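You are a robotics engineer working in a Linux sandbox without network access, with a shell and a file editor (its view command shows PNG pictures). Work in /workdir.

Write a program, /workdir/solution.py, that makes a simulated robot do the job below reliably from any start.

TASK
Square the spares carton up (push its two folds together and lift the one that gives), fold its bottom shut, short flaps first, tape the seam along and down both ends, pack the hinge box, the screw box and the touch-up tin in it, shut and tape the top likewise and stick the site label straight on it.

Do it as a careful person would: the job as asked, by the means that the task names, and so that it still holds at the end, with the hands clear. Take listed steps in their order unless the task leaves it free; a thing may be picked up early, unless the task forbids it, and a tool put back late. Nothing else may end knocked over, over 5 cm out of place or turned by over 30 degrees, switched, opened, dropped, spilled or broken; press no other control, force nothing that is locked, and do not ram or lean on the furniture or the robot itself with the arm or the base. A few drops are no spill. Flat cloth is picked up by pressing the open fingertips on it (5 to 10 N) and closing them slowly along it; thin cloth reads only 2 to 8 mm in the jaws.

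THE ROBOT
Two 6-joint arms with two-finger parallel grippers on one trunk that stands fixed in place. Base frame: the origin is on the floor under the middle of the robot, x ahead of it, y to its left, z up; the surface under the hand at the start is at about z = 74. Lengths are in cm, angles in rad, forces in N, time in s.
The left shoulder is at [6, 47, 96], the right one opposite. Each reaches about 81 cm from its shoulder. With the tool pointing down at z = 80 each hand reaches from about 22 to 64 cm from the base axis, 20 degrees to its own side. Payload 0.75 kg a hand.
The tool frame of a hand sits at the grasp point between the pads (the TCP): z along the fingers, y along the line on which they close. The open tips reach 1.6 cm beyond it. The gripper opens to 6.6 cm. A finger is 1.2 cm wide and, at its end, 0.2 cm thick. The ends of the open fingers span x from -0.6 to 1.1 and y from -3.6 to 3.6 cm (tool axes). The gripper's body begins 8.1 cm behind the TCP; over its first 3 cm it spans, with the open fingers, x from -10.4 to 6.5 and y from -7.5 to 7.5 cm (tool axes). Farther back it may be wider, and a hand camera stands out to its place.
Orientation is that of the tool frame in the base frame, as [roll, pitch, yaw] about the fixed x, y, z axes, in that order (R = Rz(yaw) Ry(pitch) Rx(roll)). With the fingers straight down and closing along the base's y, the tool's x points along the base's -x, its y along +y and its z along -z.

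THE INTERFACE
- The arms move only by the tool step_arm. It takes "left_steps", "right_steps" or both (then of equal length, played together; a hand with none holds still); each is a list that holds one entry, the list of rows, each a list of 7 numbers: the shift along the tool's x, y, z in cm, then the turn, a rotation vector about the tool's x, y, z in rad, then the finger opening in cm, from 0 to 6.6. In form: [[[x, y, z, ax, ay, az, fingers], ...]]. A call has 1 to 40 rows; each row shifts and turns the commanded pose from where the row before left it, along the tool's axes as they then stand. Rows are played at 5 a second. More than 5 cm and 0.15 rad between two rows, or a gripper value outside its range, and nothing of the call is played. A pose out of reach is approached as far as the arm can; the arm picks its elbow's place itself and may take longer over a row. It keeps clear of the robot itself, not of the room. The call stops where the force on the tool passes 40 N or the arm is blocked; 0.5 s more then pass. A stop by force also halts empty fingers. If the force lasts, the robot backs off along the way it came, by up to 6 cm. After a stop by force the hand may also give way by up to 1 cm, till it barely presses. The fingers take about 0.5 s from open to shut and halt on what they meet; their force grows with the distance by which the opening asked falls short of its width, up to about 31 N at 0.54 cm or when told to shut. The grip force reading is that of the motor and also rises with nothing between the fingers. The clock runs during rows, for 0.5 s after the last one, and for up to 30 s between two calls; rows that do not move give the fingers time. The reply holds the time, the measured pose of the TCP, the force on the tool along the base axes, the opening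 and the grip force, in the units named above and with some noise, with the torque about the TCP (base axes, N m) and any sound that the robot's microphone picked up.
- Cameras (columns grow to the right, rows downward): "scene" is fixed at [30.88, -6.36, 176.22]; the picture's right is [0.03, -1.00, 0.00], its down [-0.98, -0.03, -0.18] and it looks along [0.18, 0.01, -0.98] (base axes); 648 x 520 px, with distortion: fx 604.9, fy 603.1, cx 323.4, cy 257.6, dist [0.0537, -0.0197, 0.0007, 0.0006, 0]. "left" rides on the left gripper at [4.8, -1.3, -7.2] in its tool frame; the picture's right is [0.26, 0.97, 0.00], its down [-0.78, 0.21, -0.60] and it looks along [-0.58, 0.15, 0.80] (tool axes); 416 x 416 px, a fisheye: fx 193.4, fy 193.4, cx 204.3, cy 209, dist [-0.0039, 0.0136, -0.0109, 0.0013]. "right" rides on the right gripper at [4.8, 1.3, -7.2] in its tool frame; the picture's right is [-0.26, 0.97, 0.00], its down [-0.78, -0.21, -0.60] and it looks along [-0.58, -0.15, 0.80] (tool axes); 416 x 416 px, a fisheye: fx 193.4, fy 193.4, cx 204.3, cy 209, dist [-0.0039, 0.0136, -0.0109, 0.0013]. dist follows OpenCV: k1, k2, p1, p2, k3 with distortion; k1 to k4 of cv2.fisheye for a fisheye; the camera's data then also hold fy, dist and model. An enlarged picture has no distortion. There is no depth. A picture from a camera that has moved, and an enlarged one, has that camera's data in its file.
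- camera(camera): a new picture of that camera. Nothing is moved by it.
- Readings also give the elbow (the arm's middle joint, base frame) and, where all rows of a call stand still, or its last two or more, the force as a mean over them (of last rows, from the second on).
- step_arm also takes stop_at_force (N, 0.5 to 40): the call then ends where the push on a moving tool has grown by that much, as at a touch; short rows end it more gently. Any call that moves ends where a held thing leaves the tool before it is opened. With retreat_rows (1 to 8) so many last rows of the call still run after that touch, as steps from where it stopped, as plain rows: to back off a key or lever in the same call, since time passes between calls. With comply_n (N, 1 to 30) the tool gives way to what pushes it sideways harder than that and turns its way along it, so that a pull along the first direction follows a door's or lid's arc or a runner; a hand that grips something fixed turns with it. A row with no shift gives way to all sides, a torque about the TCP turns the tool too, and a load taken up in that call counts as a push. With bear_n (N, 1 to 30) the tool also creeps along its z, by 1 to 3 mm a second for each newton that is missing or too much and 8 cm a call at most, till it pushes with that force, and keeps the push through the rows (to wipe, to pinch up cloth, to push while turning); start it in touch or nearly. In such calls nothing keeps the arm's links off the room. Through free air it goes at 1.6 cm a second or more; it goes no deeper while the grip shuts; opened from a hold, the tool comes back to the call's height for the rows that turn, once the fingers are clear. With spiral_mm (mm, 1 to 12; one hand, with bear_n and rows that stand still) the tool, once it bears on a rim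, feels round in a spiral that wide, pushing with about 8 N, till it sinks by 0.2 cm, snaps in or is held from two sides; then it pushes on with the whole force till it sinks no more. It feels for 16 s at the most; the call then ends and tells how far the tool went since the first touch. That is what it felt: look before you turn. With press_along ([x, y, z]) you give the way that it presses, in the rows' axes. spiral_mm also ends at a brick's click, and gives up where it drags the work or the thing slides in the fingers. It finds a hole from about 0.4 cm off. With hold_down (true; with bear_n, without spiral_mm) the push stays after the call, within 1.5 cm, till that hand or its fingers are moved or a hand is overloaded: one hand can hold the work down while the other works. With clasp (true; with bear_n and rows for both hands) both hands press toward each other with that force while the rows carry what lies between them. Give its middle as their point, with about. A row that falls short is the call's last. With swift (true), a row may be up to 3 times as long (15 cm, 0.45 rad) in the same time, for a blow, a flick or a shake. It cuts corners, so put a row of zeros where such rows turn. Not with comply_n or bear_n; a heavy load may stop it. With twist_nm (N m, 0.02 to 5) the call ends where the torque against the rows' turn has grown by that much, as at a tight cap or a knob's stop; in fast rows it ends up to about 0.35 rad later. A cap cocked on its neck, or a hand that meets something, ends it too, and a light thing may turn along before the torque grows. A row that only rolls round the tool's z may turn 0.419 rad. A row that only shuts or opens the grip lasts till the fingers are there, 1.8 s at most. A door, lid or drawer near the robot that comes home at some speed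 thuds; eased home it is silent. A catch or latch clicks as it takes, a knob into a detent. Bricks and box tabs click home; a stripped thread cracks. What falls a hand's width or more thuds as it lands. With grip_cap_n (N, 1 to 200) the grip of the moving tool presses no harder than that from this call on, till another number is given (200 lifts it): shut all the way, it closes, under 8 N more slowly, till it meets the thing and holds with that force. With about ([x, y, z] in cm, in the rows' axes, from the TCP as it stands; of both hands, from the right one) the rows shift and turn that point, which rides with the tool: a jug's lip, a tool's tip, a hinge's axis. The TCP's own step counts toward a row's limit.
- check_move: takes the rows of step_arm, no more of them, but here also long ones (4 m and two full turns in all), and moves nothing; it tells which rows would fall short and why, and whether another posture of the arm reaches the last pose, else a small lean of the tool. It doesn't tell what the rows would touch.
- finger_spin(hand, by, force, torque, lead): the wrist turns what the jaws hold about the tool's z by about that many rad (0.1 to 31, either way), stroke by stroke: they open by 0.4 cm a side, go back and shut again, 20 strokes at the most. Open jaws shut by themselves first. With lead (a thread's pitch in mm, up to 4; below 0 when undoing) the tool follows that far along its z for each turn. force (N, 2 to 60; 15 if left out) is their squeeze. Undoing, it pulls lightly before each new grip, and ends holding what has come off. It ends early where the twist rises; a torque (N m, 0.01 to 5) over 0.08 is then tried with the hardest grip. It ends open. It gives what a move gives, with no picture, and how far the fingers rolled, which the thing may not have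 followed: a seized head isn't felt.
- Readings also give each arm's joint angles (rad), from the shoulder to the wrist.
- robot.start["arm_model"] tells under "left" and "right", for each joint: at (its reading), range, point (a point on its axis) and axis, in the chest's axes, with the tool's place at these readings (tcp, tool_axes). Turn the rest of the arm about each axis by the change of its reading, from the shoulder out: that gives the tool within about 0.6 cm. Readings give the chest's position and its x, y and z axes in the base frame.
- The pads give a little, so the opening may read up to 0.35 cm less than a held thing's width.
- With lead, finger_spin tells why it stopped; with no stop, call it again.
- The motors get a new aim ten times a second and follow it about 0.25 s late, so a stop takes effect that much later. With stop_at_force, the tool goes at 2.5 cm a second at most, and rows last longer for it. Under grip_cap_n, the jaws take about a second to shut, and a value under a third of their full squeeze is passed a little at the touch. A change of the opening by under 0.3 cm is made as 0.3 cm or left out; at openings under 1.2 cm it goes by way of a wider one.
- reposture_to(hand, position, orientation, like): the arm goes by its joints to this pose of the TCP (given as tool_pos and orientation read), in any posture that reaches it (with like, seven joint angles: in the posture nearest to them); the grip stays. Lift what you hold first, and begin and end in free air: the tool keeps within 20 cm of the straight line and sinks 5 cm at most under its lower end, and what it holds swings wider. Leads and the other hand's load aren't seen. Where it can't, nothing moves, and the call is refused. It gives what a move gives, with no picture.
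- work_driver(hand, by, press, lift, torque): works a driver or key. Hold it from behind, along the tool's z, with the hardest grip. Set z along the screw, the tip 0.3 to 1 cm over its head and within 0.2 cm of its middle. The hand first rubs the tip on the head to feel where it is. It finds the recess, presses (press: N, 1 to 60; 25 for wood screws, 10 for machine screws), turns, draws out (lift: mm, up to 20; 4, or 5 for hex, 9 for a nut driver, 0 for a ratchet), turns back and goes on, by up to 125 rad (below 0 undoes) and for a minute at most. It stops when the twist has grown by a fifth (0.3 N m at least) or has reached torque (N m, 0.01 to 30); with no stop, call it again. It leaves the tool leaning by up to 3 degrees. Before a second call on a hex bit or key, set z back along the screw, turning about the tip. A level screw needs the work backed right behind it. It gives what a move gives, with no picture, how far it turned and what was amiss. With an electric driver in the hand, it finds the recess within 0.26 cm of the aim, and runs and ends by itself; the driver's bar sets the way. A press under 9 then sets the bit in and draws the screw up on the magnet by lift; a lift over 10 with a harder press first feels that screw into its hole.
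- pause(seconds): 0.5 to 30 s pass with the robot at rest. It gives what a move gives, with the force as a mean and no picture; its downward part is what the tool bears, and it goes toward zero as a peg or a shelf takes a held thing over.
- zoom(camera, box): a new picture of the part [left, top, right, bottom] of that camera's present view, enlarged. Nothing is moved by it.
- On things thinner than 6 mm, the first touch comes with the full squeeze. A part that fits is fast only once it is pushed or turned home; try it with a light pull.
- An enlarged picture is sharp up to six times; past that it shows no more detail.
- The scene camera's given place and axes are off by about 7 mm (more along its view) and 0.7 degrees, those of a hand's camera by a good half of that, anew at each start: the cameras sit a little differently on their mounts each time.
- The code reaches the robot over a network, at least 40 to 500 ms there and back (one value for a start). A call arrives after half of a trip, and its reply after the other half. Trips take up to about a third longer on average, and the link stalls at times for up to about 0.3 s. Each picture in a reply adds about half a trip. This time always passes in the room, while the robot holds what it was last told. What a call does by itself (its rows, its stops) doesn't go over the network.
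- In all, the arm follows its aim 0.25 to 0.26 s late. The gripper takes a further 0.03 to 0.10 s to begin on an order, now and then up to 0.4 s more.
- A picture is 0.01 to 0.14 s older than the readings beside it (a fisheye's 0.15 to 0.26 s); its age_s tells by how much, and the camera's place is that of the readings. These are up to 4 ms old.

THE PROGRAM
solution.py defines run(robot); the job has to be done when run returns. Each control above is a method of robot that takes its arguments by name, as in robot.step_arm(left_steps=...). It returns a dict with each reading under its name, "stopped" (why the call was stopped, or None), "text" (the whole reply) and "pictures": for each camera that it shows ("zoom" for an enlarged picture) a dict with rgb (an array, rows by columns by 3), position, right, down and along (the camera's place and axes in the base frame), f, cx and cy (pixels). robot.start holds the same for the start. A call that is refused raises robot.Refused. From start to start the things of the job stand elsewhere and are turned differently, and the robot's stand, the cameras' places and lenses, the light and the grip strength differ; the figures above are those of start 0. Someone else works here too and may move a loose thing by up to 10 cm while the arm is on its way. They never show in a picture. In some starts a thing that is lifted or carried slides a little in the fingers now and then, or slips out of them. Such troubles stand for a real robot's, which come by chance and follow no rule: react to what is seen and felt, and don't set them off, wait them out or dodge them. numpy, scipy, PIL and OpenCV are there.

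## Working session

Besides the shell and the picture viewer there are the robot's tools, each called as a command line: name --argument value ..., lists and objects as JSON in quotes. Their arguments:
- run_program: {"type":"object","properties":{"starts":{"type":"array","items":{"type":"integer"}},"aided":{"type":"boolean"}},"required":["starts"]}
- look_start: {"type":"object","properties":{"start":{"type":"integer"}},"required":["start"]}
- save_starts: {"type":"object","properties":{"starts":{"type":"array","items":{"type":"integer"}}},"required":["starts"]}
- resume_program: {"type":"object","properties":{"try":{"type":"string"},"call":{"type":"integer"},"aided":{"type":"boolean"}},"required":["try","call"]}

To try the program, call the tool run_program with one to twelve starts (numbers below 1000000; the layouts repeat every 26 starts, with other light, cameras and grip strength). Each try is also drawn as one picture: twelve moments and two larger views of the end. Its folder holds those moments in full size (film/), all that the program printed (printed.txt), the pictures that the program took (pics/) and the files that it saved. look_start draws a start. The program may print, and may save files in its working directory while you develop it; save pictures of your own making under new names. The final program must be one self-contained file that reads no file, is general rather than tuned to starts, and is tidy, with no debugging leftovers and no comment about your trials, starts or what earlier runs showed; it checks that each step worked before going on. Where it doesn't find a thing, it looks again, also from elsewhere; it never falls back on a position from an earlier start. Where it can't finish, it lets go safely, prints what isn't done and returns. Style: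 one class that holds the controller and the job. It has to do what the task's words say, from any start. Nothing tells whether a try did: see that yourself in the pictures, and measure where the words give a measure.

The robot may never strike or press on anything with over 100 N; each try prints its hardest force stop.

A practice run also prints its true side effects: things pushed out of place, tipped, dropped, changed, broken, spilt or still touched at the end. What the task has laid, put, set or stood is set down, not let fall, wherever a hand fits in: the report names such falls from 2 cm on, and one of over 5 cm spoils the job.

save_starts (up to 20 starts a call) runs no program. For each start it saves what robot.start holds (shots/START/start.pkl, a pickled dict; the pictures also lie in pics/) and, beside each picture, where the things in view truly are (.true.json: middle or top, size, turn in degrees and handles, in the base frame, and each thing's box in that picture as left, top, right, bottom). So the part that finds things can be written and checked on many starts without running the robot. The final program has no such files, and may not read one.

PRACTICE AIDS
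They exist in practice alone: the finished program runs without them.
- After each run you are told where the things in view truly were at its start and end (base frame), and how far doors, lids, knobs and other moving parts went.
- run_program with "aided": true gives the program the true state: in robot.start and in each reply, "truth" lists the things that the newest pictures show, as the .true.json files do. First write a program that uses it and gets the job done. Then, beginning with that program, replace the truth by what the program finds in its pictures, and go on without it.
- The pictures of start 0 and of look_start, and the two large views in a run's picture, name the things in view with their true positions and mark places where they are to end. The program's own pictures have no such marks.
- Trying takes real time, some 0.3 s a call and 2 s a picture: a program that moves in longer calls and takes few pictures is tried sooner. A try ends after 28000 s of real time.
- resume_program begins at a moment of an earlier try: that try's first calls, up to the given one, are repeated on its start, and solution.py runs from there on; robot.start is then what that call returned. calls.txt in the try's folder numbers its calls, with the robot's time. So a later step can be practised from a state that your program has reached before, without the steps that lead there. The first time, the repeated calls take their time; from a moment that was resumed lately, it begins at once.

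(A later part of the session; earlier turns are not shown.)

```bash
cd /workdir/src; cat 25_scripts.py
```

```text
# ---------------------------------------------------------------- the moves
#
# A script is a list of steps. A step holds the arguments of Packer.move. With 'free' its hand finds its own way
# to the pose; 'passes' gives points that the work passes through, 'rests' those on which it comes to stand.
# 'settle' names hands that are then in free air, 'feel' those on the table, 'holding' those with card in their jaws;
# 'sound' is what must be heard, 'load' what the hand carries from this step on.

REMARKS = ('passes', 'rests', 'holding', 'sound', 'settle', 'feel', 'load')
ROLLER = np.array([14.1, -5.2, 3.1])
GUN_BALLS = np.array([(3.65, 0.9, 2.9, 6), (10.5, -2.5, 2.9, 2.9), (14.1, -5.2, 1.5, 1.4), (14.1, -5.2, 4.7, 1.4), (-13.5, -1.75, 2.8, 1.9)])
LABEL_BALLS = np.array([(x, -0.27 * z, z, 1.8) for x in (-2.5, 2.5) for z in (5, 10)])
LABEL_START = np.array([4.1, -4.2, 0])  # over which point of the lid the label's near edge hangs at first
ROLLS = (65, -65, 50, -50)  # how far the gun may be rolled before it is lifted
DEEPEST = {'inverted': 135, 'upright': 127}  # how far the short flaps can be bent in
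RESTING = {state: 0.56 * (angle - 9.5) for state, angle in DEEPEST.items()}  # and where they spring back to
TAILS = {'inverted': 4.3, 'upright': 3.6}  # how far down the ends the tape gun's roller goes
PLACES = {'hinge box': (-6.7, -17), 'screw box': (6.7, 17), 'tin': (0, 0)}  # where along the seam each is packed, and the hand's roll there
DRIFT = np.array([0.3, -1, 3.5])  # how the carton gives way while its long flaps are folded
PITCH = 19  # the lean at which the hand's cameras fit between the long flaps
FLAP_OF = {'left': 0, 'right': 1}  # the short flap next to each hand while the seam runs across


def both(make, *values):
    """The poses of both hands for each of the values."""
    return {hand: [make(hand, value) for value in values] for hand in HANDS}


def unloaded(*hands):
    return {hand: np.zeros(3) for hand in hands}


def opened(width, hands=HANDS):
    return {hand: width for hand in hands}


def pinching(frame, along, out, lean, side=1):
    """The hand with a flap between its pads, leaning along the crease."""
    return frame @ pose([along, 0, out], axes(-Z * cos(lean) - X * sin(lean), side * X))


def nudging(rim, i, angle, along=0, lean=45, swing=0, out=6.5):
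    """The hand with its fingertips on the outside of a flap."""
    R = wall(rim, i)[:3, :3] @ Rz(swing) @ axes(Y * sin(lean) - Z * cos(lean), -Y)
    return tip_at(app(flap(rim, i, angle), [along, -0.2, out]), R, (0.6 * np.clip((angle + lean - 90) / 20, -1, 1), 0, 1.6))


def at_fold(spot, hand, across, up, lean, corner=-0.6, facing=1):
    """The hand beside the lying carton, leaning away from it, with a corner of its fingertips at this place."""
    inward = -SIDE[hand] * Y
    R = axes(inward * sin(lean) - Z * cos(lean), facing * inward)
    return placed(spot) @ tip_at([-1.5, across, up], R, (facing * corner, 0, 1.6))


def flat_points(spot):
    return hull(lying([*spot[:3], 2]), 8.6, -18.8, 2)


def dragging(start, end):
    """Presses on the flat carton and draws it along."""
    def pressing(spot, up):
        return tip_at(app(placed(spot), [-2, -11, up]), axes(unit([0.2, 0.15, -1]), -X))
    return [dict(right=pressing(start, 6), jaws={'right': 6.6}, free=True),
            dict(right=[pressing(start, 1.3)] * 2, push={'right': [0 * Z, -12 * Z]}, speed=6),
            dict(right=pressing(end, 1.3), speed=6, passes=flat_points(end)),
            dict(right=[pressing(end, 1.3), pressing(end, 6)], push=unloaded('right'))]


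def landing(hands, jaw):
    """Sets both hands' fingertips on the table, to feel its height; hands gives their poses at a height."""
    return [dict(left=hands('left', 6), jaws={'left': jaw}, free=True), dict(right=hands('right', 6), jaws={'right': jaw}, free=True),
            dict(both(hands, 1), speed=8, settle=HANDS),
            dict(both(hands, 0), push=dict.fromkeys(HANDS, -12 * Z), speed=3, wait=1, feel=HANDS)]


def shifting(start, end, lean=20, facing=1):
    """Takes the flat carton by its two folds and slides it; lean and facing are the left hand's."""
    def beside(hand, spot, away, up):
        style = (lean, -0.6, facing) if hand == 'left' else (3, -0.6, -1)
        return at_fold(spot, hand, -8.5 + SIDE[hand] * (21.6 + away), up, *style)
    way = np.linspace(start[:3], end[:3], 4)
    return landing(lambda hand, up: beside(hand, start, 1.2, up), 5) + [
        dict(both(lambda hand, up: beside(hand, start, 1.2, up), 1), push=unloaded(*HANDS), speed=5),
        dict(both(lambda hand, away: beside(hand, start, away, 0.2), 1, 0), speed=4),
        dict(push={hand: -4 * SIDE[hand] * Rz(start[2])[:, 1] for hand in HANDS}),
        dict(both(lambda hand, spot: beside(hand, spot, 0, 0.2), *way), speed=7, passes=np.vstack([flat_points(s) for s in way])),
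        dict(push=unloaded(*HANDS)),
        dict(both(lambda hand, up: beside(hand, end, 1.5, up), 0.7, 7))]


def arc(spot, angle, radius, press=0.0, lean=28):
    """The right hand on the short wall next to it, as that wall stands at this angle."""
    return at_fold(spot, 'right', -12 - radius * cos(angle) + press * sin(angle), 0.4 + radius * sin(angle) + press * cos(angle), lean, 0.6)


def squeezing(spot, height, force):
    """Pushes the flat carton's folds together, each at the height of its crease."""
    def right(across, up):
        return at_fold(spot, 'right', across, up, 28, 0.6)
    across = Rz(spot[2])[:, 1]
    return landing(lambda hand, up: at_fold(spot, hand, *((13.6, up, 20) if hand == 'left' else (-31, up, 28))), 4) + [
        dict(right=right(-29.8, height + 0.9), push={'left': -16 * Z, 'right': 0 * Z}, speed=4),
        dict(right=right(-29.6, height + 0.2), speed=3, settle=['right']),
        dict(right=[right(-29.5, height), right(-28.4, height)], speed=2, passes=flat_points(spot)),
        dict(push={'left': -16 * Z - 0.4 * force * across, 'right': force * across}, wait=1)]


def levering(spot):
    """Lifts the right fold while it is still pushed."""
    across = Rz(spot[2])[:, 1]
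    return [dict(right=arc(spot, 7, 16.5), speed=3),
            dict(right=[arc(spot, angle, 16.5) for angle in (13, 24, 35)], speed=4,
                 push={'left': [-14 * Z - 0.4 * force * across for force in (10, 6, 4)], 'right': [force * across for force in (10, 6, 4)]})]


def lowering(spot):
    """Lays the lifted fold down again."""
    return [dict(right=[arc(spot, angle, 16.4) for angle in (24, 13, 3)], push={'left': -8 * Z}, speed=5),
            dict(push=unloaded(*HANDS)),
            dict(left=[at_fold(spot, 'left', 14.5, up, 20) for up in (1, 7)], right=[at_fold(spot, 'right', -31, up, 28) for up in (2, 7)])]


def raising(spot):
    """Swings the right fold up and far beyond square, as the card springs back."""
    return [dict(left=at_fold(spot, 'left', 13.6, -0.1, 40), right=arc(spot, 45, 16.4, -0.2), push={'left': -8 * Z, 'right': 0 * Z}, speed=5),
            dict(right=[arc(spot, angle, 16.4, -0.3) for angle in (60, 75, 90)], speed=6),
            dict(push=unloaded('left')),
            dict(left=[at_fold(spot, 'left', 15.5, 1, 40), at_fold(spot, 'left', 30, 19, 30)]),
            dict(right=[arc(spot, angle, 16.7, 0.2 * (angle > 120)) for angle in range(100, 141, 10)], speed=7,
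                 passes=np.vstack([hull(lying([*spot[:3], angle]), 8.6, -18.8, angle) for angle in (110, 135)])),
            dict(right=[arc(spot, angle, 15, 0.6, 28 if angle > 110 else 45) for angle in range(135, 59, -15)], speed=8),
            dict(right=shifted(arc(spot, 60, 18, -2, 45), 8 * Z))]


def standing_up(spot, turn, end):
    """Pinches the short bottom flaps of the lying carton and stands it on its top flaps; turn is where it turns (x, y, lift)."""
    def hands(hand, rim, angle, out=6, lean=38):
        return pinching(flap(rim, FLAP_OF[hand], angle, 93), 2.5 * SIDE[hand], out, -lean * SIDE[hand], SIDE[hand])

    def first(hand, away):
        place = app(flap(lying(spot), FLAP_OF[hand], 0, spot[3]), [2.5 * SIDE[hand], 0, 6])
        return back(pose(place, hands(hand, square, 0)[:3, :3]), away) @ pose(R=Ry(2.5 * away))

    def turned(angle):
        x, y, yaw = np.array([turn[0], turn[1], end[2] - 90]) + max(0, 1 - angle / 45) * (middle - [turn[0], turn[1], end[2] - 90])
        height = TABLE + 2 + 13.7 * sin(angle) + 8.9 * cos(angle) + turn[2] * sin(angle)
        return pose([x, y, height], Rz(yaw) @ Ry(angle)) @ pose(-5.1 * X, np.column_stack([Y, -Z, -X]))

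    middle = np.r_[app(lying(spot), -5.1 * Z)[:2], spot[2]]
    square, down = lying([*middle, 90]), placed(end, RIM['inverted'] + 0.1)
    way = [turned(angle) for angle in range(15, 91, 15)] + [shifted(down, 1.2 * Z)]
    return [dict(left=first('left', 6), jaws={'left': 3.5}, free=True), dict(right=first('right', 6), jaws={'right': 3.5}, free=True),
            dict(both(first, 0), speed=6),
            dict(jaws=opened(0), wait=3, grip_cap_n=200, holding=HANDS),
            dict(both(lambda hand, rim: hands(hand, rim, -10), turned(0)), speed=5),
            dict(both(lambda hand, rim: hands(hand, rim, -20), *way), speed=10, passes=np.vstack([hull(rim, 8.6, -18.8) for rim in way])),
            dict(both(lambda hand, angle: hands(hand, down, angle), -20, -5), speed=4, rests=hull(down, 0, 0)),
            dict(jaws=opened(4), wait=3),
            dict(both(lambda hand, out: hands(hand, down, -5, out, 22), 11.5))]


def squaring(spot):
    """All that is done to the carton where it lies."""
    return squeezing(spot, 0.9, 17) + levering(spot) + raising(spot) + standing_up(np.r_[spot, 76], (38, -2, 0), (40, -2, 90))[:3]


def creasing(state, spot):
    """Bends both short flaps in so far that they stay nearly shut; it takes the pads' grip to keep the tube from shearing."""
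    def hands(hand, angle):
        side, pitch = SIDE[hand], np.interp(angle, (70, 115), (0, PITCH))
        R = wall(rim, FLAP_OF[hand], spot[3])[:3, :3] @ Rx(np.interp(angle, (0, 90), (12, 20)))
        return tip_at(app(flap(rim, FLAP_OF[hand], angle, spot[3]), [-1.4 * side * pitch / PITCH, -0.2, 6.8]),
                      R @ axes(-side * X * sin(pitch) - Z * cos(pitch), side * X), (0, 2 * side, 1.6))

    def bending(angles):
        return {hand: [flap(rim, FLAP_OF[hand], angle)[:3, 1] * np.interp(angle, (first, 20, 135), (0, 3, 8)) for angle in angles] for hand in HANDS}
    rim, first = placed(spot, RIM[state]), min(5, *np.r_[spot, 0, 0][4:6]) - 13
    down, up = np.linspace(first, DEEPEST[state], 11), np.linspace(DEEPEST[state] - 15, 50, 5)
    return [dict(left=back(hands('left', first), 6), jaws={'left': 4}, free=True), dict(right=back(hands('right', first), 6), jaws={'right': 4}, free=True),
            dict(both(hands, *down), push=bending(down), speed=10),
            dict(both(hands, *up), push=bending([70, 20, first]), speed=10),
            dict(both(lambda hand, away: back(hands(hand, 50), away), 7))]


def carrying(state, start, end, lift):
    """Moves the carton by its upright long flaps."""
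    def hands(hand, spot, up=0.0, away=0):
        return back(pinching(flap(placed(spot, RIM[state] + up), 2 + (hand == 'left'), 0), 4, 6.5, 35 if hand == 'left' else 10), away)
    way, bottom = np.linspace(start[:3], end[:3], 5), TABLE - RIM[state]
    return [dict(left=hands('left', start, 0, 6), jaws={'left': 4}, free=True), dict(right=hands('right', start, 0, 6), jaws={'right': 4}, free=True),
            dict(both(hands, start), speed=8),
            dict(jaws=opened(0), wait=3, grip_cap_n=200, holding=HANDS),
            dict(both(lambda hand, spot: hands(hand, spot, lift), *way), speed=10,
                 passes=np.vstack([hull(placed(spot, RIM[state]), 8.6, bottom) for spot in way[1:]])),
            dict(both(lambda hand, spot: hands(hand, spot, 0.1), end), speed=4, rests=hull(placed(end), 0, 0)),
            dict(jaws=opened(3.5), wait=3),
            dict(both(lambda hand, away: hands(hand, end, 0, away), 6))]


def tucking(rim, rest):
    """The right hand's spread fingers hold both short flaps down while the left hand folds the left long flap over them."""
    def pinch(angle):
        return pinching(flap(rim, 3, angle), 9.5, 6.3, 65)

    def wedge(up):
        return rim @ tip_at([0, 1.5, up], axes(-Z, Y))
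    flare = (8.95 - 8.6 * sin(rest)) / math.tan(math.radians(21))
    return [dict(left=back(pinch(0), 6), jaws={'left': 4}, free=True), dict(right=wedge(10), jaws={'right': 3.5}, free=True),
            dict(left=pinch(0), speed=8),
            dict(jaws={'left': 0}, wait=3, grip_cap_n=200, holding=['left']),
            dict(right=wedge(8.6 * cos(rest) - 0.4 - flare), speed=8),
            dict(jaws={'right': 6.6}, wait=4),
            dict(right=wedge(-flare - 0.9), speed=3),
            dict(left=[pinch(angle) for angle in (10, 20, 30, 40)], push={'left': -5 * Z}, speed=5),
            dict(jaws={'right': 3}, push={'left': -2.5 * Z}, wait=2),
            dict(right=wedge(11), speed=10),
            dict(right=nudging(rim, 2, -25, 1, out=9), jaws={'right': 0}, free=True),
            dict(left=[pinch(angle) for angle in (50, 60, 71)], push={'left': -2.5 * Z}, speed=6),
            dict(left=[pinch(angle) for angle in (55, 40)], push=unloaded('left'), speed=6),
            dict(jaws={'left': 3}, wait=3),
            dict(left=back(pinch(40), 6))]


def closing(rim):
    """Folds both long flaps down and leaves the left hand's spread fingers holding them."""
    def left(*angles):
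        return [nudging(rim, 3, angle, swing=35) for angle in angles]

    def right(*angles):
        return [nudging(rim, 2, angle, 1) for angle in angles]

    def straddle(angle):
        return tip_at(app(flap(rim, 3, angle), [5, -0.3, 6.3]) + 2.45 * across, rim[:3, :3] @ axes(-X - Z, -Z), (0.6, 0, 1.6))
    across = rim[:3, 1]
    return [dict(left=left(-5)[0], jaws={'left': 0}, free=True), dict(right=right(-25)[0], jaws={'right': 0}, free=True),
            dict(left=left(15, 30, 45, 60, 75, 90), right=right(-20, -10, -3, 3, 5, 5), speed=6),
            dict(push={'left': -22 * Z}),
            dict(right=right(20, 35, 50, 65, 80, 90), speed=6,
                 push={'right': [-a * across - b * Z for a, b in ((6, 2), (6, 4), (5, 6), (3, 8), (1, 9), (0, 18))],
                       'left': [a * across - 22 * Z for a in (3, 3, 3, 2, 0, 0)]}),
            dict(left=left(75, 60, 35, 15), push=unloaded('left'), speed=8),
            dict(left=[shifted(left(15)[0], 4 * Z), shifted(straddle(30), 6 * Z), straddle(30)], jaws={'left': 4.6}),
            dict(left=[straddle(angle) for angle in (50, 65, 80, 90)], speed=6,
                 push={'left': [a * across - b * Z for a, b in ((1, 1), (2, 4), (1, 8), (0, 12))]}),
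            dict(right=back(right(90)[0], 8), push={'right': 0 * Z, 'left': -26 * Z})]


def taping(state, spot, grip, far, near, swing=0):
    """Rolls the gun up the far end, along the seam and down the near end; the left hand keeps the carton still.

    Far and near are its slopes at the two ends. It has to lie well back there, or the push would prise the jaws open.
    Swing brings the wrist nearer at the far end.
    """
    def roller(along, up, slope, tilt=0):
        R = Rz(np.interp(along, (-11, -5), (-swing, 0))) @ Rx(tilt) @ axes(Y, -X * cos(slope) - Z * sin(slope))
        return rim @ tip_at([along, 0, up], R, ROLLER) @ grip

    def lifted(*marks):
        return dict(right=[roller(*mark) for mark in marks], push=unloaded('right'), speed=6)

    def pressed(force, marks, sound='rip'):
        return [dict(right=roller(*mark), push={'right': rim[:3, :3] @ force}, speed=5, sound=sound) for mark in marks]

    def seam(first, last):
        return pressed(-8.5 * Z, [[np.interp(cell, (-11, -3, 11), marks) for marks in ((-11.1, -2.6, 11.7), (1.35, 1.35, 0.95), (98, 84, 48))]
                                  for cell in range(first, last + 1, 2)])

    def end(along, depth):
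        slope = max(15, near - 3 * (TAILS[state] - depth))
        return along, -depth, slope, min(16, 1.3 * (slope - 15))
    rim = placed(spot, RIM[state])
    hold = nudging(rim, 3, 90, 3, swing=10, out=2.5)
    return [dict(right=roller(-16, -5, far - 12), free=True, load=gun_load(grip)),
            dict(lifted((-14.4, -TAILS[state] - 0.4, far - 3)), settle=['right']),
            *pressed(8 * X, [(-13.6, up, far) for up in (-TAILS[state] - 0.2, -2, -0.3)]),
            lifted((-13.9, -0.3, far - 2), (-14, 2.2, 110), (-11.2, 2.4, 98)),
            *seam(-11, -3),
            dict(push=unloaded('left')),
            dict(left=shifted(hold, 4 * Z), jaws={'left': 0}, free=True), dict(left=hold, speed=8),
            dict(push={'left': -26 * Z}),
            *seam(-1, 11),
            lifted((11.9, 1.8, 48), (14.4, 2, 35), end(14.6, 0.6)),
            *pressed(-7 * X, [end(13.6, depth) for depth in (0.6, 2.2)]), *pressed(-7 * X, [end(13.6, TAILS[state])], ''),
            dict(lifted(end(13.9, TAILS[state]), (17, -2, 42), (21, 0, 55), (19, 4, 62)), sound='snap'),
            dict(push=unloaded('left')), dict(left=back(hold, 7))]


def gun_grip(turn=0):
    """The hand on the gun's handle, close to the roll, in the gun's frame."""
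    return pose(HANDLE, Rz(turn) @ Rx(180))


def tipped(spot, roll, up=0):
    """The gun rolled on to its edge and drawn within reach. Lifted flat, it would swing nose down between the pads."""
    way = (shoulder('right') - placed(spot)[:3, 3]) * [1, 1, 0]
    step = abs(sin(roll)) * (6.4 * Z + max(0, norm(way) - 44) * unit(way)) + up * Z
    return shifted(placed(spot) @ pose((HANDLE - Rx(roll) @ HANDLE) * Y, Rx(roll)), step)


def fetching(spot, turn, roll):
    """The right hand takes the gun, rolls it on to its edge and lifts it."""
    grip = gun_grip(turn)
    return [dict(right=tipped(spot, 0, 10) @ grip, jaws={'right': 5.5}, free=True), dict(right=[tipped(spot, 0, up) @ grip for up in (5, 0)], speed=8),
            dict(jaws={'right': 0}, wait=3, grip_cap_n=200),
            dict(right=[tipped(spot, share * roll) @ grip for share in (0.3, 0.65, 1)] + [tipped(spot, roll, 8) @ grip], speed=8, load=gun_load(grip))]


def returning(spot, grip, roll):
    """Lays the gun down where it was."""
    return [dict(right=tipped(spot, roll, 8) @ grip, free=True),
            dict(right=[tipped(spot, share * roll, 0.3) @ grip for share in (1, 0.65, 0.3, 0)], speed=8),
            dict(right=tipped(spot, 0) @ grip, load=NO_LOAD),
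            dict(jaws={'right': 5.5}, wait=3),
            dict(right=tipped(spot, 0, 10) @ grip)]


def gun_load(grip):
    held = inv(grip)
    return {'balls': carried(held, GUN_BALLS), 'point': app(held, ROLLER), 'weight': 3.5, 'middle': app(held, [2, 0, 2.9])}


def taking(name, spot, hold, draw):
    """The left hand takes one of the goods with this hold and lifts it, after drawing it aside."""
    T = placed(spot) @ hold
    box = np.array(list(itertools.product(np.linspace(-0.5, 0.5, 5), (-0.5, 0.5), (0.5, 1)))) * GOODS[name]
    return [dict(left=shifted(T, 9 * Z), jaws={'left': 6.6}, free=True),
            dict(left=[shifted(T, 4 * Z), T], speed=8),
            dict(jaws={'left': 0}, wait=6, grip_cap_n=15),
            dict(left=[shifted(T, draw + 0.6 * Z), shifted(T, draw + 8 * Z)], speed=10, passes=app(placed(spot), box) + draw + 2 * Z)]


def goods_hold(along, turn, pitch):
    return pose(R=Rz(turn)) @ pose([along, 0, 2.4], axes(X * sin(pitch) - Z * cos(pitch), -X))


def goods_load(name, hold):
    length, width, height = GOODS[name]
    balls = np.array([(x, 0, height / 2, 0.58 * width) for x in np.linspace(width - length, length - width, 3) / 2])
    return dict(NO_LOAD, balls=carried(inv(hold), balls), weight=1.5)


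def setting_down(way, width):
    """The left hand lowers what it holds through these poses, lets go and goes back the same way."""
    return [dict(left=way[0], free=True), dict(left=way[1:-1], speed=10), dict(left=way[-1], speed=4),
            dict(left=way[-1], jaws={'left': width + 1.1}, wait=3, load=NO_LOAD),
            dict(left=[back(way[-1], 3), *way[-3::-1]], speed=10)]


def parking(name, spot, hold):
    return setting_down([placed(spot, TABLE + up) @ hold for up in (8, 5, 2, 0.15)], GOODS[name][1])


def packing(name, spot, height=2.4):
    """Lowers one of the goods, held at this height over its bottom, between the upright flaps."""
    def hand(share, up):
        along, roll = np.multiply(PLACES[name], share)
        place = [along, -1.4, up + height * cos(roll) + GOODS[name][1] / 2 * abs(sin(roll))]
        return placed(spot, TABLE + 1) @ pose(place, Ry(-roll) @ Rz(-90) @ axes(X * sin(PITCH) - Z * cos(PITCH), -X))
    return setting_down([hand(0, 20), hand(0.3, 12), hand(0.9, 6), hand(1, 2), hand(1, 0)], GOODS[name][1])


def peeling(spot, turn):
    """The left hand takes the label by the end that overhangs its feeder and draws it off."""
    def hand(away, up, short=0):
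        return back(placed(spot, LABEL_HEIGHT) @ pose([-4.55 - away, 0, up], Rz(turn) @ axes(X * cos(20) - Z * sin(20), Y)), 1.6 + short)
    return [dict(left=hand(0, 0, 7), jaws={'left': 2.6}, free=True), dict(left=hand(0, 0, 2), speed=5, settle=['left']), dict(left=hand(0, 0), speed=4),
            dict(jaws={'left': 0}, wait=3, grip_cap_n=200),
            dict(left=[hand(2, 0.3), hand(5, 0.8), hand(9, 2), hand(12, 5)], speed=6),
            dict(left=hand(12, 14), speed=8, load=dict(NO_LOAD, balls=LABEL_BALLS))]


def clasping(hand, pivot, roll, slope, away=0.0):
    """The hand against a long wall of the shut carton, which is rolled about the line between the hands."""
    inward = SIDE[hand] * Y
    return pivot @ pose(R=Ry(roll)) @ tip_at(-inward * (8.9 + away + 0.6 * abs(sin(slope))), axes(inward * cos(slope) - Z * sin(slope), Z))


def sliding(start, end):
    """Turns the shut, inverted carton on the table between both hands."""
    def hands(hand, spot, away=0):
        pivot = placed(spot, RIM['inverted'] - 6) @ pose(4 * SIDE[hand] * X)
        return clasping(hand, pivot, *((np.clip(180 - spot[2], 0, 25), 55) if hand == 'left' else (0, 35)), away)
    way = np.linspace(start[:3], end[:3], 3)
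    return [dict(left=hands('left', start, 3), jaws={'left': 5.5}, free=True), dict(right=hands('right', start, 3), jaws={'right': 5.5}, free=True),
            dict(both(hands, *way), speed=5, passes=hull(placed(end), 18.8, 0), rests=hull(placed(end), 0, 0)),
            dict(both(lambda hand, away: hands(hand, end, away), 3))]


def flipping(start, end):
    """Clasps the inverted carton by its long walls and turns it over in the air."""
    def rolled(hand, roll, height=94.0, away=0):
        return clasping(hand, placed(end, height), roll, 8 * cos(roll), away)
    pivot, rolls = placed(start, RIM['inverted'] - 7), range(0, 181, 15)
    swept = [hull(placed(end, 94) @ pose(R=Ry(roll)) @ pose(7 * Z), 0, -18.8) for roll in rolls[::2]]
    return [dict(left=clasping('left', pivot, 0, 8, 2.5), jaws={'left': 5.5}, free=True),
            dict(right=clasping('right', pivot, 0, 8, 2.5), jaws={'right': 5.5}, free=True),
            dict(both(lambda hand, away: clasping(hand, pivot, 0, 8, away), 0), speed=5),
            dict(push={hand: 9 * SIDE[hand] * pivot[:3, 1] for hand in HANDS}),
            dict(both(lambda hand, up: clasping(hand, shifted(pivot, up * Z), 0, 8), 3.3), speed=8),
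            dict(both(rolled, *rolls), speed=10, passes=np.vstack(swept)),
            dict(both(lambda hand, height: rolled(hand, 180, height), 84, 81.2), speed=6, rests=hull(placed(end), 0, 0), passes=hull(placed(end), 19, 0)),
            dict(push=unloaded(*HANDS)),
            dict(both(lambda hand, away: rolled(hand, 180, 82, away), 3), speed=6)]


def labelling(rim, grip=np.eye(4)):
    """Lays the label on the lid, far end first, and smooths it down with the right hand; grip makes up for how it hangs."""
    def lay(along, up):
        return rim @ pose(LABEL_START + [along, 0, up]) @ grip @ pose(R=axes(-X * cos(20) - Z * sin(20), -Y))

    def finger(along, across, up=0.0):
        return rim @ tip_at([along, LABEL_START[1] + across, up], axes(-Z * cos(33) - Y * sin(33), Y), (0.6, 0, 1.6))

    def stroke(across, last):
        return [dict(right=[finger(-5, across, 1.5), finger(-5, across)], speed=7), dict(push={'right': -8 * Z}),
                dict(right=finger(last, across), speed=3)]

    def lift(across, up=2):
        return dict(right=[finger(5.2, across), finger(5.2, across, up)], push=unloaded('right'), speed=7)
    return [dict(left=lay(0, 11), free=True), dict(left=lay(0, 7.8), speed=6),
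            dict(left=[lay(0, 5.5), lay(1, 3.5), lay(1.6, 1.2)], speed=4),
            dict(right=finger(-5, 0, 6), jaws={'right': 0}, free=True),
            *stroke(0, 1),
            dict(left=lay(1.6, 1.8), jaws={'left': 1.4}, wait=2, load=NO_LOAD),
            dict(left=lay(5, 1.8), speed=2), dict(left=[lay(7, 3), lay(7, 8)], speed=6),
            dict(right=finger(5.2, 0), speed=3), lift(0),
            *stroke(2.6, 5.2), lift(2.6), *stroke(-2.6, 5.2), lift(-2.6, 8)]
```

```bash
cd /workdir/src; cat 30_vision.py 40_motion.py
```

```text
# ---------------------------------------------------------------- pictures

def camera_pose(picture):
    R = Rotation.from_matrix(np.column_stack([picture['right'], picture['down'], picture['along']]))
    return pose(picture['position'], R.as_matrix())


def project(picture, eye, points):
    """The pixels at which a camera at the pose eye sees these points."""
    d = (np.asarray(points, float) - eye[:3, 3]) @ eye[:3, :3]
    x, y, z = d[..., 0], d[..., 1], d[..., 2]
    if picture.get('model') == 'fisheye':
        r = np.hypot(x, y) + 1e-9
        angle = np.arctan2(r, z)
        scale = angle * np.polyval([*picture['dist'][::-1], 1], np.minimum(angle, 1.3) ** 2) / r
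        x, y = x * scale, y * scale
    else:
        x, y = x / z, y / z
        k1, k2, p1, p2, k3 = picture.get('dist', np.zeros(5))
        r2 = np.minimum(x * x + y * y, 1.5)
        scale = 1 + r2 * (k1 + r2 * (k2 + r2 * k3))
        x, y = x * scale + 2 * p1 * x * y + p2 * (r2 + 2 * x * x), y * scale + 2 * p2 * x * y + p1 * (r2 + 2 * y * y)
    return np.stack([picture['cx'] + picture['f'] * x, picture['cy'] + picture.get('fy', picture['f']) * y], axis=-1)


def sample(image, pixels):
    """The image's values at these pixels, 0 outside it."""
    pixels = np.float32(pixels)
    return cv2.remap(image, pixels[..., 0], pixels[..., 1], cv2.INTER_LINEAR)


def grid(xs, ys, z):
    return np.stack([*np.meshgrid(xs, ys, indexing='ij'), np.full((len(xs), len(ys)), float(z))], axis=-1)


def ramp(value, low, high):
    return np.clip((value - low) / (high - low), 0, 1)


def table_grey(picture):
    points = grid(np.arange(36, 75), np.arange(-62, 40), TABLE)
    rgb = sample(picture['rgb'], project(picture, camera_pose(picture), points)).reshape(-1, 3) + 1.0
    light = rgb.mean(axis=1)
    plain = (np.abs(rgb[:, 0] - rgb[:, 2]) < 0.34 * light) & (light > 0.55 * np.percentile(light[light > 2], 80))
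    return np.float32(np.median(rgb[plain], axis=0))


def colour_maps(picture, grey):
    """How well each pixel fits each of the things' colours, from 0 to 1."""
    rgb = cv2.GaussianBlur(np.float32(picture['rgb']), (0, 0), 0.7) / grey
    r, g, b = rgb.transpose(2, 0, 1) + 0.03
    warm, rosy, light = (r - b) / (r + b), (r - g) / (r + g), rgb.mean(axis=2)
    maps = {'card': ramp(warm, 0.12, 0.22) * ramp(warm, 0.56, 0.48) * ramp(rosy, 0.24, 0.18) * ramp(light, 0.1, 0.2),
            'orange': ramp(warm, 0.42, 0.55) * ramp(rosy, 0.42, 0.34),
            'red': ramp(rosy, 0.04, 0.14) * ramp(rosy / np.maximum(warm, 0.01), 0.6, 0.8),
            'blue': ramp(warm, -0.04, -0.16) * ramp(light, 0.15, 0.3),
            'green': ramp(rosy, -0.03, -0.08) * ramp(g - b, 0, 0.04),
            'white': ramp(light, 0.95, 1.25) * ramp(np.abs(warm), 0.2, 0.1),
            'pale': ramp(light, 0.55, 1.05),
            'plain': ramp(light, 0.45, 0.7) * ramp(warm, 0.26, 0.12),
            'dark': ramp(light, 0.7, 0.5) * ramp(np.abs(warm), 0.3, 0.2),
            'known': np.ones_like(light), 'rgb': rgb}
    maps['paper'] = ramp(light + 3 * warm, 0.8, 1.4) * ramp(warm, 0.25, 0.15)
    maps['face'] = maps['card'] * ramp(light, 0.45, 0.75)
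    if picture.get('model') == 'fisheye':
        rows, columns = np.indices(light.shape)
        maps['known'] *= np.hypot(columns - picture['cx'], rows - picture['cy']) < 195
    return maps


def cast(origin, points, parts):
    """The colour that each ray from the origin through the points meets first, '' for none."""
    depth, first = np.full(points.shape[:-1], np.inf), np.full(points.shape[:-1], -1)
    for i, (_, frame, half, rounded) in enumerate(parts):
        start, way = app(inv(frame), origin) / half, (points - origin) @ frame[:3, :3] / half + 1e-9
        ends = (-1 - start) / way, (1 - start) / way
        near, far = np.minimum(*ends).max(axis=-1), np.maximum(*ends).min(axis=-1)
        hit = (0 < near) & (near < far) & (near < depth)
        if rounded:
            hit &= norm((start + near[..., None] * way)[..., :2]) < 1
        depth[hit], first[hit] = near[hit], i
    return np.array([p[0] for p in parts] + [''])[first]


def hidden(origin, points, balls):
    """Whether one of the balls lies between the origin and each point."""
    way, to = points - origin, balls[:, :3] - origin
    along = way @ to.T / norm(way)[..., None]
    inside = ((to ** 2).sum(axis=1) - along ** 2 < balls[:, 3] ** 2) & (along > 0) & (along < norm(way)[..., None] + 1)
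    return inside.any(axis=-1)


def edge_points(half, rounded):
    """Points along a part's edges and the edges' directions, in its own frame and in half sizes."""
    if rounded:
        angles = np.linspace(0, 2 * math.pi, 32, endpoint=False)
        c, s = np.cos(angles), np.sin(angles)
        return np.column_stack([c, s, np.ones(32)]), np.column_stack([-s, c, np.zeros(32)])
    points, directions = [], []
    for axis in np.flatnonzero(half > 0.5):
        steps = np.linspace(-1, 1, int(5 * math.sqrt(half[axis])) + 4)[1:-1]
        for corner, step in itertools.product(itertools.product((-1, 1), repeat=2), steps):
            if half[2] > 0.05 or corner[1] > 0:
                points.append(np.insert(np.array(corner, float), axis, step))
                directions.append(np.eye(3)[axis])
    return np.array(points), np.array(directions)


def placed_points(parts, index, local):
    frames, halves = (np.array([p[k] for p in parts])[index] for k in (1, 2))
    return np.einsum('nij,nj->ni', frames[:, :3, :3], local * halves) + frames[:, :3, 3]


def outline(view, eye, parts, reach):
    """Matches the outlines of a thing's colours with edges up to reach (cm) away in the picture.

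    Gives the parts' numbers, points in their frames, the pixels found for them and the edges' normals there.
    """
    picture, maps, origin = view['picture'], view['maps'], eye[:3, 3]
    marks = [(i, *edge_points(p[2], p[3])) for i, p in enumerate(parts) if p[0] in TRACED]
    index = np.concatenate([[i] * len(points) for i, points, _ in marks])
    local, directions = (np.vstack([m[k] for m in marks]) for k in (1, 2))
    points, colour = placed_points(parts, index, local), np.array([p[0] for p in parts])[index]
    directions = placed_points(parts, index, local + directions) - points
    directions /= norm(directions)[:, None]
    side = np.cross(directions, points - origin)
    side /= norm(side)[:, None] + 1e-9
    pixel = norm(points - origin) / picture['f']
    offsets = np.column_stack([-2.5 * pixel, -0.2 * pixel, 0.2 * pixel, 2.5 * pixel])
    seen = cast(origin, points[:, None] + offsets[..., None] * side[:, None], parts)
    own = seen == colour[:, None]
    side[own[:, 3]] *= -1
    at = project(picture, eye, points)
    keep = (own[:, 0] == own[:, 1]) & (own[:, 1] != own[:, 2]) & (own[:, 2] == own[:, 3]) & (seen != 'any').all(axis=1)
    keep &= (colour != 'pale') | (seen == 'dark').any(axis=1)
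    keep &= (sample(maps['known'], at[None])[0] > 0.9) & ~hidden(origin, points, view['arms'])
    if not keep.any():
        return index[keep], local[keep], at[keep], at[keep], 0
    index, local, points, colour, directions, side, at = (a[keep] for a in (index, local, points, colour, directions, side, at))
    normal = (project(picture, eye, points + 0.05 * directions) - at)[:, ::-1] * [1, -1]
    normal *= np.sign(((project(picture, eye, points + 0.05 * side) - at) * normal).sum(axis=1, keepdims=True)) / norm(normal)[:, None]
    span = np.maximum(reach / pixel[keep], 1.5)[:, None]
    steps = np.arange(-math.ceil(span.max()) - 3, math.ceil(span.max()) + 3.1, 0.5)
    line = at[:, None] + steps[:, None] * normal[:, None]
    fits = sum(sample(maps[c], line) * (colour == c)[:, None] for c in set(colour))
    dark, known = sample(maps['dark'], line), sample(maps['known'], line)
    drop = (fits[:, :-12] + fits[:, 3:-9] - fits[:, 9:-3] - fits[:, 12:]) / 2 * (known[:, 12:] > 0.9) * (np.abs(steps[6:-6]) <= span)
    drop *= (np.minimum(dark[:, 12:], dark[:, 9:-3]) < 0.5) | (colour == 'pale')[:, None]
    best = (drop - 0.15 * np.abs(steps[6:-6]) / span).argmax(axis=1)
    found = at + steps[6:-6][best][:, None] * normal
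    profile = sample(maps['rgb'], found[:, None] + np.linspace(-2.5, 2.5, 11)[:, None] * normal[:, None])
    contrast = profile[:, :1] - profile[:, -1:]
    share = np.clip(((profile - profile[:, -1:]) * contrast).sum(axis=2) / ((contrast ** 2).sum(axis=2) + 1e-6), 0, 1)
    found += ((share.sum(axis=1) - 0.5) / 2 - 2.5)[:, None] * normal
    good = drop[np.arange(len(best)), best] > 0.35
    return index[good], local[good], found[good], normal[good], len(good)


TRACED = ('card', 'face', 'red', 'blue', 'green', 'pale', 'plain')

SPOT_SPREAD = np.array([3.0, 3, 10, 10, 20, 20, 20, 20])
ERROR_SPREAD = (np.repeat([0.7, 1.2, 0.012], [2, 1, 3]),  # of the scene camera's place and axes
                np.repeat([0.04, 0.4, 0.006, 0.001, 0.3, 0.5, 0.006], [6, 3, 2, 1, 2, 1, 3]))  # of an arm's joints, footing, camera
NUDGE = 0.001


def nudges(spread):
    return np.vstack([0 * spread, NUDGE * np.diag(spread)])


class Packer:
    """Drives the two soft arms in true space, looks at the work and does the job."""

    def __init__(self, robot):
        self.robot, self.now = robot, robot.start
        self.errors = {'left': np.zeros(18), 'right': np.zeros(18), 'scene': np.zeros(6), 'known': np.zeros(6)}
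        self.q = {h: self.joints(h) for h in HANDS}
        self.sent = {h: pose(self.reading(h)[:3, 3], DOWN) for h in HANDS}
        self.jaw = {h: 6.6 for h in HANDS}
        self.trail = {h: np.zeros(6) for h in HANDS}
        self.push = {h: np.zeros(3) for h in HANDS}
        self.load = {h: NO_LOAD for h in HANDS}
        self.obstacles = dict(STAND)
        self.grey, self.spots, self.stations = {}, {}, {}
        self.edges, self.zone, self.grip_on_gun = None, np.zeros((0, 4)), None
        self.state, self.latest, self.heard = 'flat', None, []
        self.in_hand = None

    # ------------------------------------------------------------ readings

    def call(self, name, **arguments):
        try:
            reply = getattr(self.robot, name)(**arguments)
        except self.robot.Refused as refusal:
            raise RuntimeError(f'{name} was refused: {refusal}')
        if 'left_tool_pos' in reply:
            self.now = reply
        self.heard += re.findall(r'\w+', ' '.join(re.findall('heard: (.*)', reply['text'])))
        return reply

    def reading(self, hand):
        return pose(self.now[hand + '_tool_pos'], Rotation.from_euler('xyz', self.now[hand + '_orientation']).as_matrix())

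    def motors(self, hand):
        rough = np.delete(self.now[hand + '_joint angles'], 2)
        return ik_near(hand, self.reading(hand), rough)[0] if abs(rough[4]) > 0.1 and rough[2] > 0.3 else rough

    def joints(self, hand):
        return self.motors(hand) + self.errors[hand][:6]

    def place(self, hand, q):
        return footing(hand, self.errors[hand]) @ fk(hand, q)

    def tool(self, hand):
        return self.place(hand, self.joints(hand))

    def aim(self, hand):
        return self.place(hand, self.q[hand])

    def width(self, hand):
        return self.now[hand + '_gripper_width']

    # ------------------------------------------------------------ moving

    def room(self, hand, q):
        """How far the nearest joint is from its stop."""
        motors = q - self.errors[hand][:6]
        return min((motors - LIMITS[:, 0]).min(), (LIMITS[:, 1] - motors).min())

    def posture(self, hand, T, flipped=False, near=None):
        T = inv(footing(hand, self.errors[hand])) @ T
        q, spare = ik(hand, T, flipped) if near is None else ik_near(hand, T, near)
        if spare < 0.3 or self.room(hand, q) < 0.03:
            raise RuntimeError(f'the {hand} hand cannot reach {T[:3, 3].round()}')
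        return q

    def rows(self, keys, pushes, speed):
        """For each hand, rows of joint angles and push that run through its key poses (straight) or key postures."""
        paths = {h: [np.r_[self.q[h], self.push[h]]] for h in keys}
        for i in range(max(map(len, keys.values()))):
            count, excess = 1, 2
            while excess > 1.001:
                parts, excess = {}, 0
                for h in keys:
                    goal, q, push = keys[h][min(i, len(keys[h]) - 1)], paths[h][-1][:6], paths[h][-1][6:]
                    qs = [q]
                    for t in np.arange(1, count + 1) / count:
                        qs.append(q + (goal - q) * t if goal.ndim == 1 else self.posture(h, blend(self.place(h, q), goal, t), near=qs[-1]))
                    final = fk(h, qs[-1])[:3, :3].T @ pushes[h][min(i, len(pushes[h]) - 1)] if h in pushes else push
                    parts[h] = np.hstack([qs, np.linspace(push, final, count + 1)])[1:]
                    excess = max(excess, norm(final - push) / count / 2.5)
                    for a, b in zip(qs, qs[1:]):
                        step, turn = apart(fk(h, a), fk(h, b))
                        excess = max(excess, step / min(speed / 5, 3.8), turn / min(speed / 60, 0.115), np.abs(b - a).max() / 0.2)
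                if count > 300:
                    raise RuntimeError('a path runs through a singular posture')
                count = max(count + 1, math.ceil(count * excess))
            for h in keys:
                paths[h] += list(parts[h])
        return paths

    def order(self, hand, row, change):
        """The pose to ask for so that the soft arm comes to rest at the row's joint angles with the row's push."""
        q, load = row[:6], self.load[hand]
        self.trail[hand] = np.clip(self.trail[hand] + change[:6] / 0.003, -1, 1)
        down = TRAIL_DOWN + np.eye(6)[1] * 0.028 * max(0.0, math.sin(q[1] + CRANK + 0.1))
        friction = self.trail[hand] * np.where(self.trail[hand] > 0, TRAIL_UP, down)
        bend = give(hand, q, row[6:], load['point']) + give(hand, q, load['weight'] * fk(hand, q)[2, :3], load['middle'])
        return fk(hand, q - self.errors[hand][:6] + bend + friction)

    def move(self, left=None, right=None, speed=18.0, jaws=None, push=None, wait=0, **options):
        """Moves through poses or postures; push gives the force that each hand is to exert at each of them."""
        keys = {h: [k] if isinstance(k, np.ndarray) else list(k) for h, k in zip(HANDS, (left, right)) if k is not None}
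        pushes = {h: np.atleast_2d(force) for h, force in (push or {}).items()}
        for h in [*(jaws or {}), *pushes]:
            keys.setdefault(h, [self.q[h]])
        paths = {h: path + path[-1:] * wait for h, path in self.rows(keys, pushes, speed).items()}
        self.jaw.update(jaws or {})
        total = min(map(len, paths.values())) - 1
        for first in range(0, total, 40):
            last = min(total, first + 40)
            orders, steps = {h: [self.sent[h]] for h in paths}, {h + '_steps': [[]] for h in paths}
            for (h, path), i in itertools.product(paths.items(), range(first, last)):
                A, B = orders[h][-1], self.order(h, path[i + 1], path[i + 1] - path[i])
                step, turn = apart(A, B)
                orders[h].append(blend(A, B, 1 / max(1, step / 4.95, turn / 0.149)))
                D = inv(A) @ orders[h][-1]
                steps[h + '_steps'][0].append(np.r_[D[:3, 3], rotvec(D[:3, :3]), self.jaw[h]].tolist())
            reply = self.call('step_arm', **steps, **options)
            if reply['stopped'] or 'out of reach' in reply['text']:
                self.catch_up(reply['text'], orders)
                raise RuntimeError('a move ended early: ' + (reply['stopped'] or 'out of reach'))
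            for h, path in paths.items():
                self.sent[h], self.q[h], self.push[h] = orders[h][-1], path[last][:6], path[last][6:]

    def catch_up(self, text, orders):
        """Finds out where the commands stand after a call that ended early."""
        for h in HANDS:
            here = self.reading(h)
            if 'now the measured one' in text:
                self.sent[h] = here
            elif h in orders:
                way = [blend(A, B, t) for A, B in zip(orders[h], orders[h][1:]) for t in np.linspace(0, 1, 11)]
                self.sent[h] = min(way, key=lambda T: np.dot(apart(T, here), (1, 3)))
            else:
                continue
            self.q[h], self.push[h] = self.joints(h), np.zeros(3)

    def grip(self, hands, width, **options):
        self.move(jaws={h: width for h in hands}, wait=3, **options)

    def relax(self, *hands):
        self.move(push={h: np.zeros(3) for h in hands})

    def settle(self, *hands):
        """In free air: takes what the hands are off their aim out of the moves that follow."""
        for h in hands:
            self.sent[h] = self.reading(h) @ inv(fk(h, self.q[h] - self.errors[h][:6])) @ self.sent[h]

    def reposture(self, hand, q):
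        """Goes by the joints, as a wrist has to in order to flip over."""
        motors = q - self.errors[hand][:6]
        T = fk(hand, motors)
        reply = self.call('reposture_to', hand=hand, position=T[:3, 3].tolist(), like=np.insert(motors, 2, 0).tolist(),
                          orientation=Rotation.from_matrix(T[:3, :3]).as_euler('xyz').tolist())
        if reply['stopped']:
            self.catch_up(reply['text'], {hand: [self.reading(hand)] * 2})
            raise RuntimeError('a move ended early: ' + reply['stopped'])
        self.sent[hand], self.q[hand] = T, q

    # ------------------------------------------------------------ finding a free way

    def balls(self, hand, q, jaw=None, load=None):
        T, elbow, wrist = links(hand, q)
        own = np.vstack([hand_balls(hand, self.jaw[hand] if jaw is None else jaw), (load or self.load[hand])['balls']])
        forearm = np.column_stack([np.linspace(wrist, elbow, 8), np.full(8, 3.6)])
        return carried(footing(hand, self.errors[hand]), np.vstack([carried(T, own), forearm]))

    def route(self, hand, goal, jaw, margin=2.5):
        """Postures up to the goal that keep clear of everything known, less so only near a tight start or end."""
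        start, other = self.q[hand], self.balls(OTHER[hand], self.q[OTHER[hand]])
        low, high = LIMITS.T + self.errors[hand][:6] + [[0.1], [-0.1]]
        (low if goal[4] > 0 else high)[4] = math.copysign(0.25, goal[4])

        def body(q):
            return self.balls(hand, q, jaw)

        def distances(balls):
            return np.array([gap_between(balls, other)] + [gap(balls, o) for o in self.obstacles.values()])

        ends = [(body(q), distances(body(q)) - 0.25) for q in (start, goal)]

        def free(q):
            balls = body(q)
            need = np.min([slack + 0.2 * norm((balls - end)[:, :3]).max() for end, slack in ends], axis=0)
            return np.all(distances(balls) >= np.minimum(need, margin)) and strength(hand, q, self.load[hand]['weight']) > 0

        def clear(a, b):
            count = math.ceil((norm((body(a) - body(b))[:, :3]).max() + 5 * np.abs(a - b).max()) / 1.5) + 1
            return all(free(a + (b - a) * i / count) for i in sorted(range(1, count + 1), key=lambda i: i * 0.618 % 1))

        def tree(q):
            T = fk(hand, q)
            ways = [[q]]
            for step in (-4 * T[:3, 2], -8 * T[:3, 2], 6 * Z, 12 * Z, 22 * Z, 8 * Z - 5 * T[:3, 2],
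                         8 * unit(shoulder(hand) - T[:3, 3]) - 8 * T[:3, 2]):
                out, spare = ik_near(hand, shifted(T, step), q)
                if spare > 1 and np.all(out > low) and np.all(out < high) and clear(q, out):
                    ways.append([q, out])
            return ways

        def shortcut(way):
            if len(way) == 1:
                return []
            i = next(i for i in range(len(way) - 1, 0, -1) if i == 1 or clear(way[0], way[i]))
            return [way[i]] + shortcut(way[i:])

        if clear(start, goal):
            return [goal]
        trees, random = (tree(start), tree(goal)), np.random.default_rng(0)
        for a, b in sorted(itertools.product(*trees), key=lambda pair: np.abs(pair[0][-1] - pair[1][-1]) @ SWEEP):
            if clear(a[-1], b[-1]):
                return shortcut(a + b[::-1])
        for i in range(1500):
            aim = np.clip(start + random.random() * (goal - start) + random.normal(0, 0.25 + i / 1500, 6), low, high)
            way = min(trees[i % 2], key=lambda w: np.abs(w[-1] - aim) @ SWEEP)
            new = way[-1] + (aim - way[-1]) * min(1, 25 / (np.abs(way[-1] - aim) @ SWEEP))
            if clear(way[-1], new):
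                trees[i % 2].append(way + [new])
                for rest in sorted(trees[1 - i % 2], key=lambda w: np.abs(w[-1] - new) @ SWEEP)[:2]:
                    if clear(new, rest[-1]):
                        return shortcut((way + [new] + rest[::-1])[::-1 if i % 2 else 1])
        raise RuntimeError(f'no free way for the {hand} hand')

    def travel(self, hand, goal, jaw=None, **options):
        """Goes through free air to a pose or posture, round all that is known."""
        goal = goal if goal.ndim == 1 else self.posture(hand, goal)
        jaw = self.jaw[hand] if jaw is None else jaw
        if goal[4] * self.q[hand][4] < 0:
            roll, bend = (goal + self.q[hand])[[3, 5]] / 2, 0.3 * np.sign(goal[4])
            self.travel(hand, np.array([0.35, -0.6, 2.1, roll[0], -bend, roll[1]]), jaw)
            self.reposture(hand, np.array([0.35, -0.6, 2.1, roll[0], bend, roll[1]]))
        self.move(**{hand: self.route(hand, goal, max(jaw, self.jaw[hand]))}, jaws={hand: jaw}, wait=1, **options)
        self.settle(hand)
```

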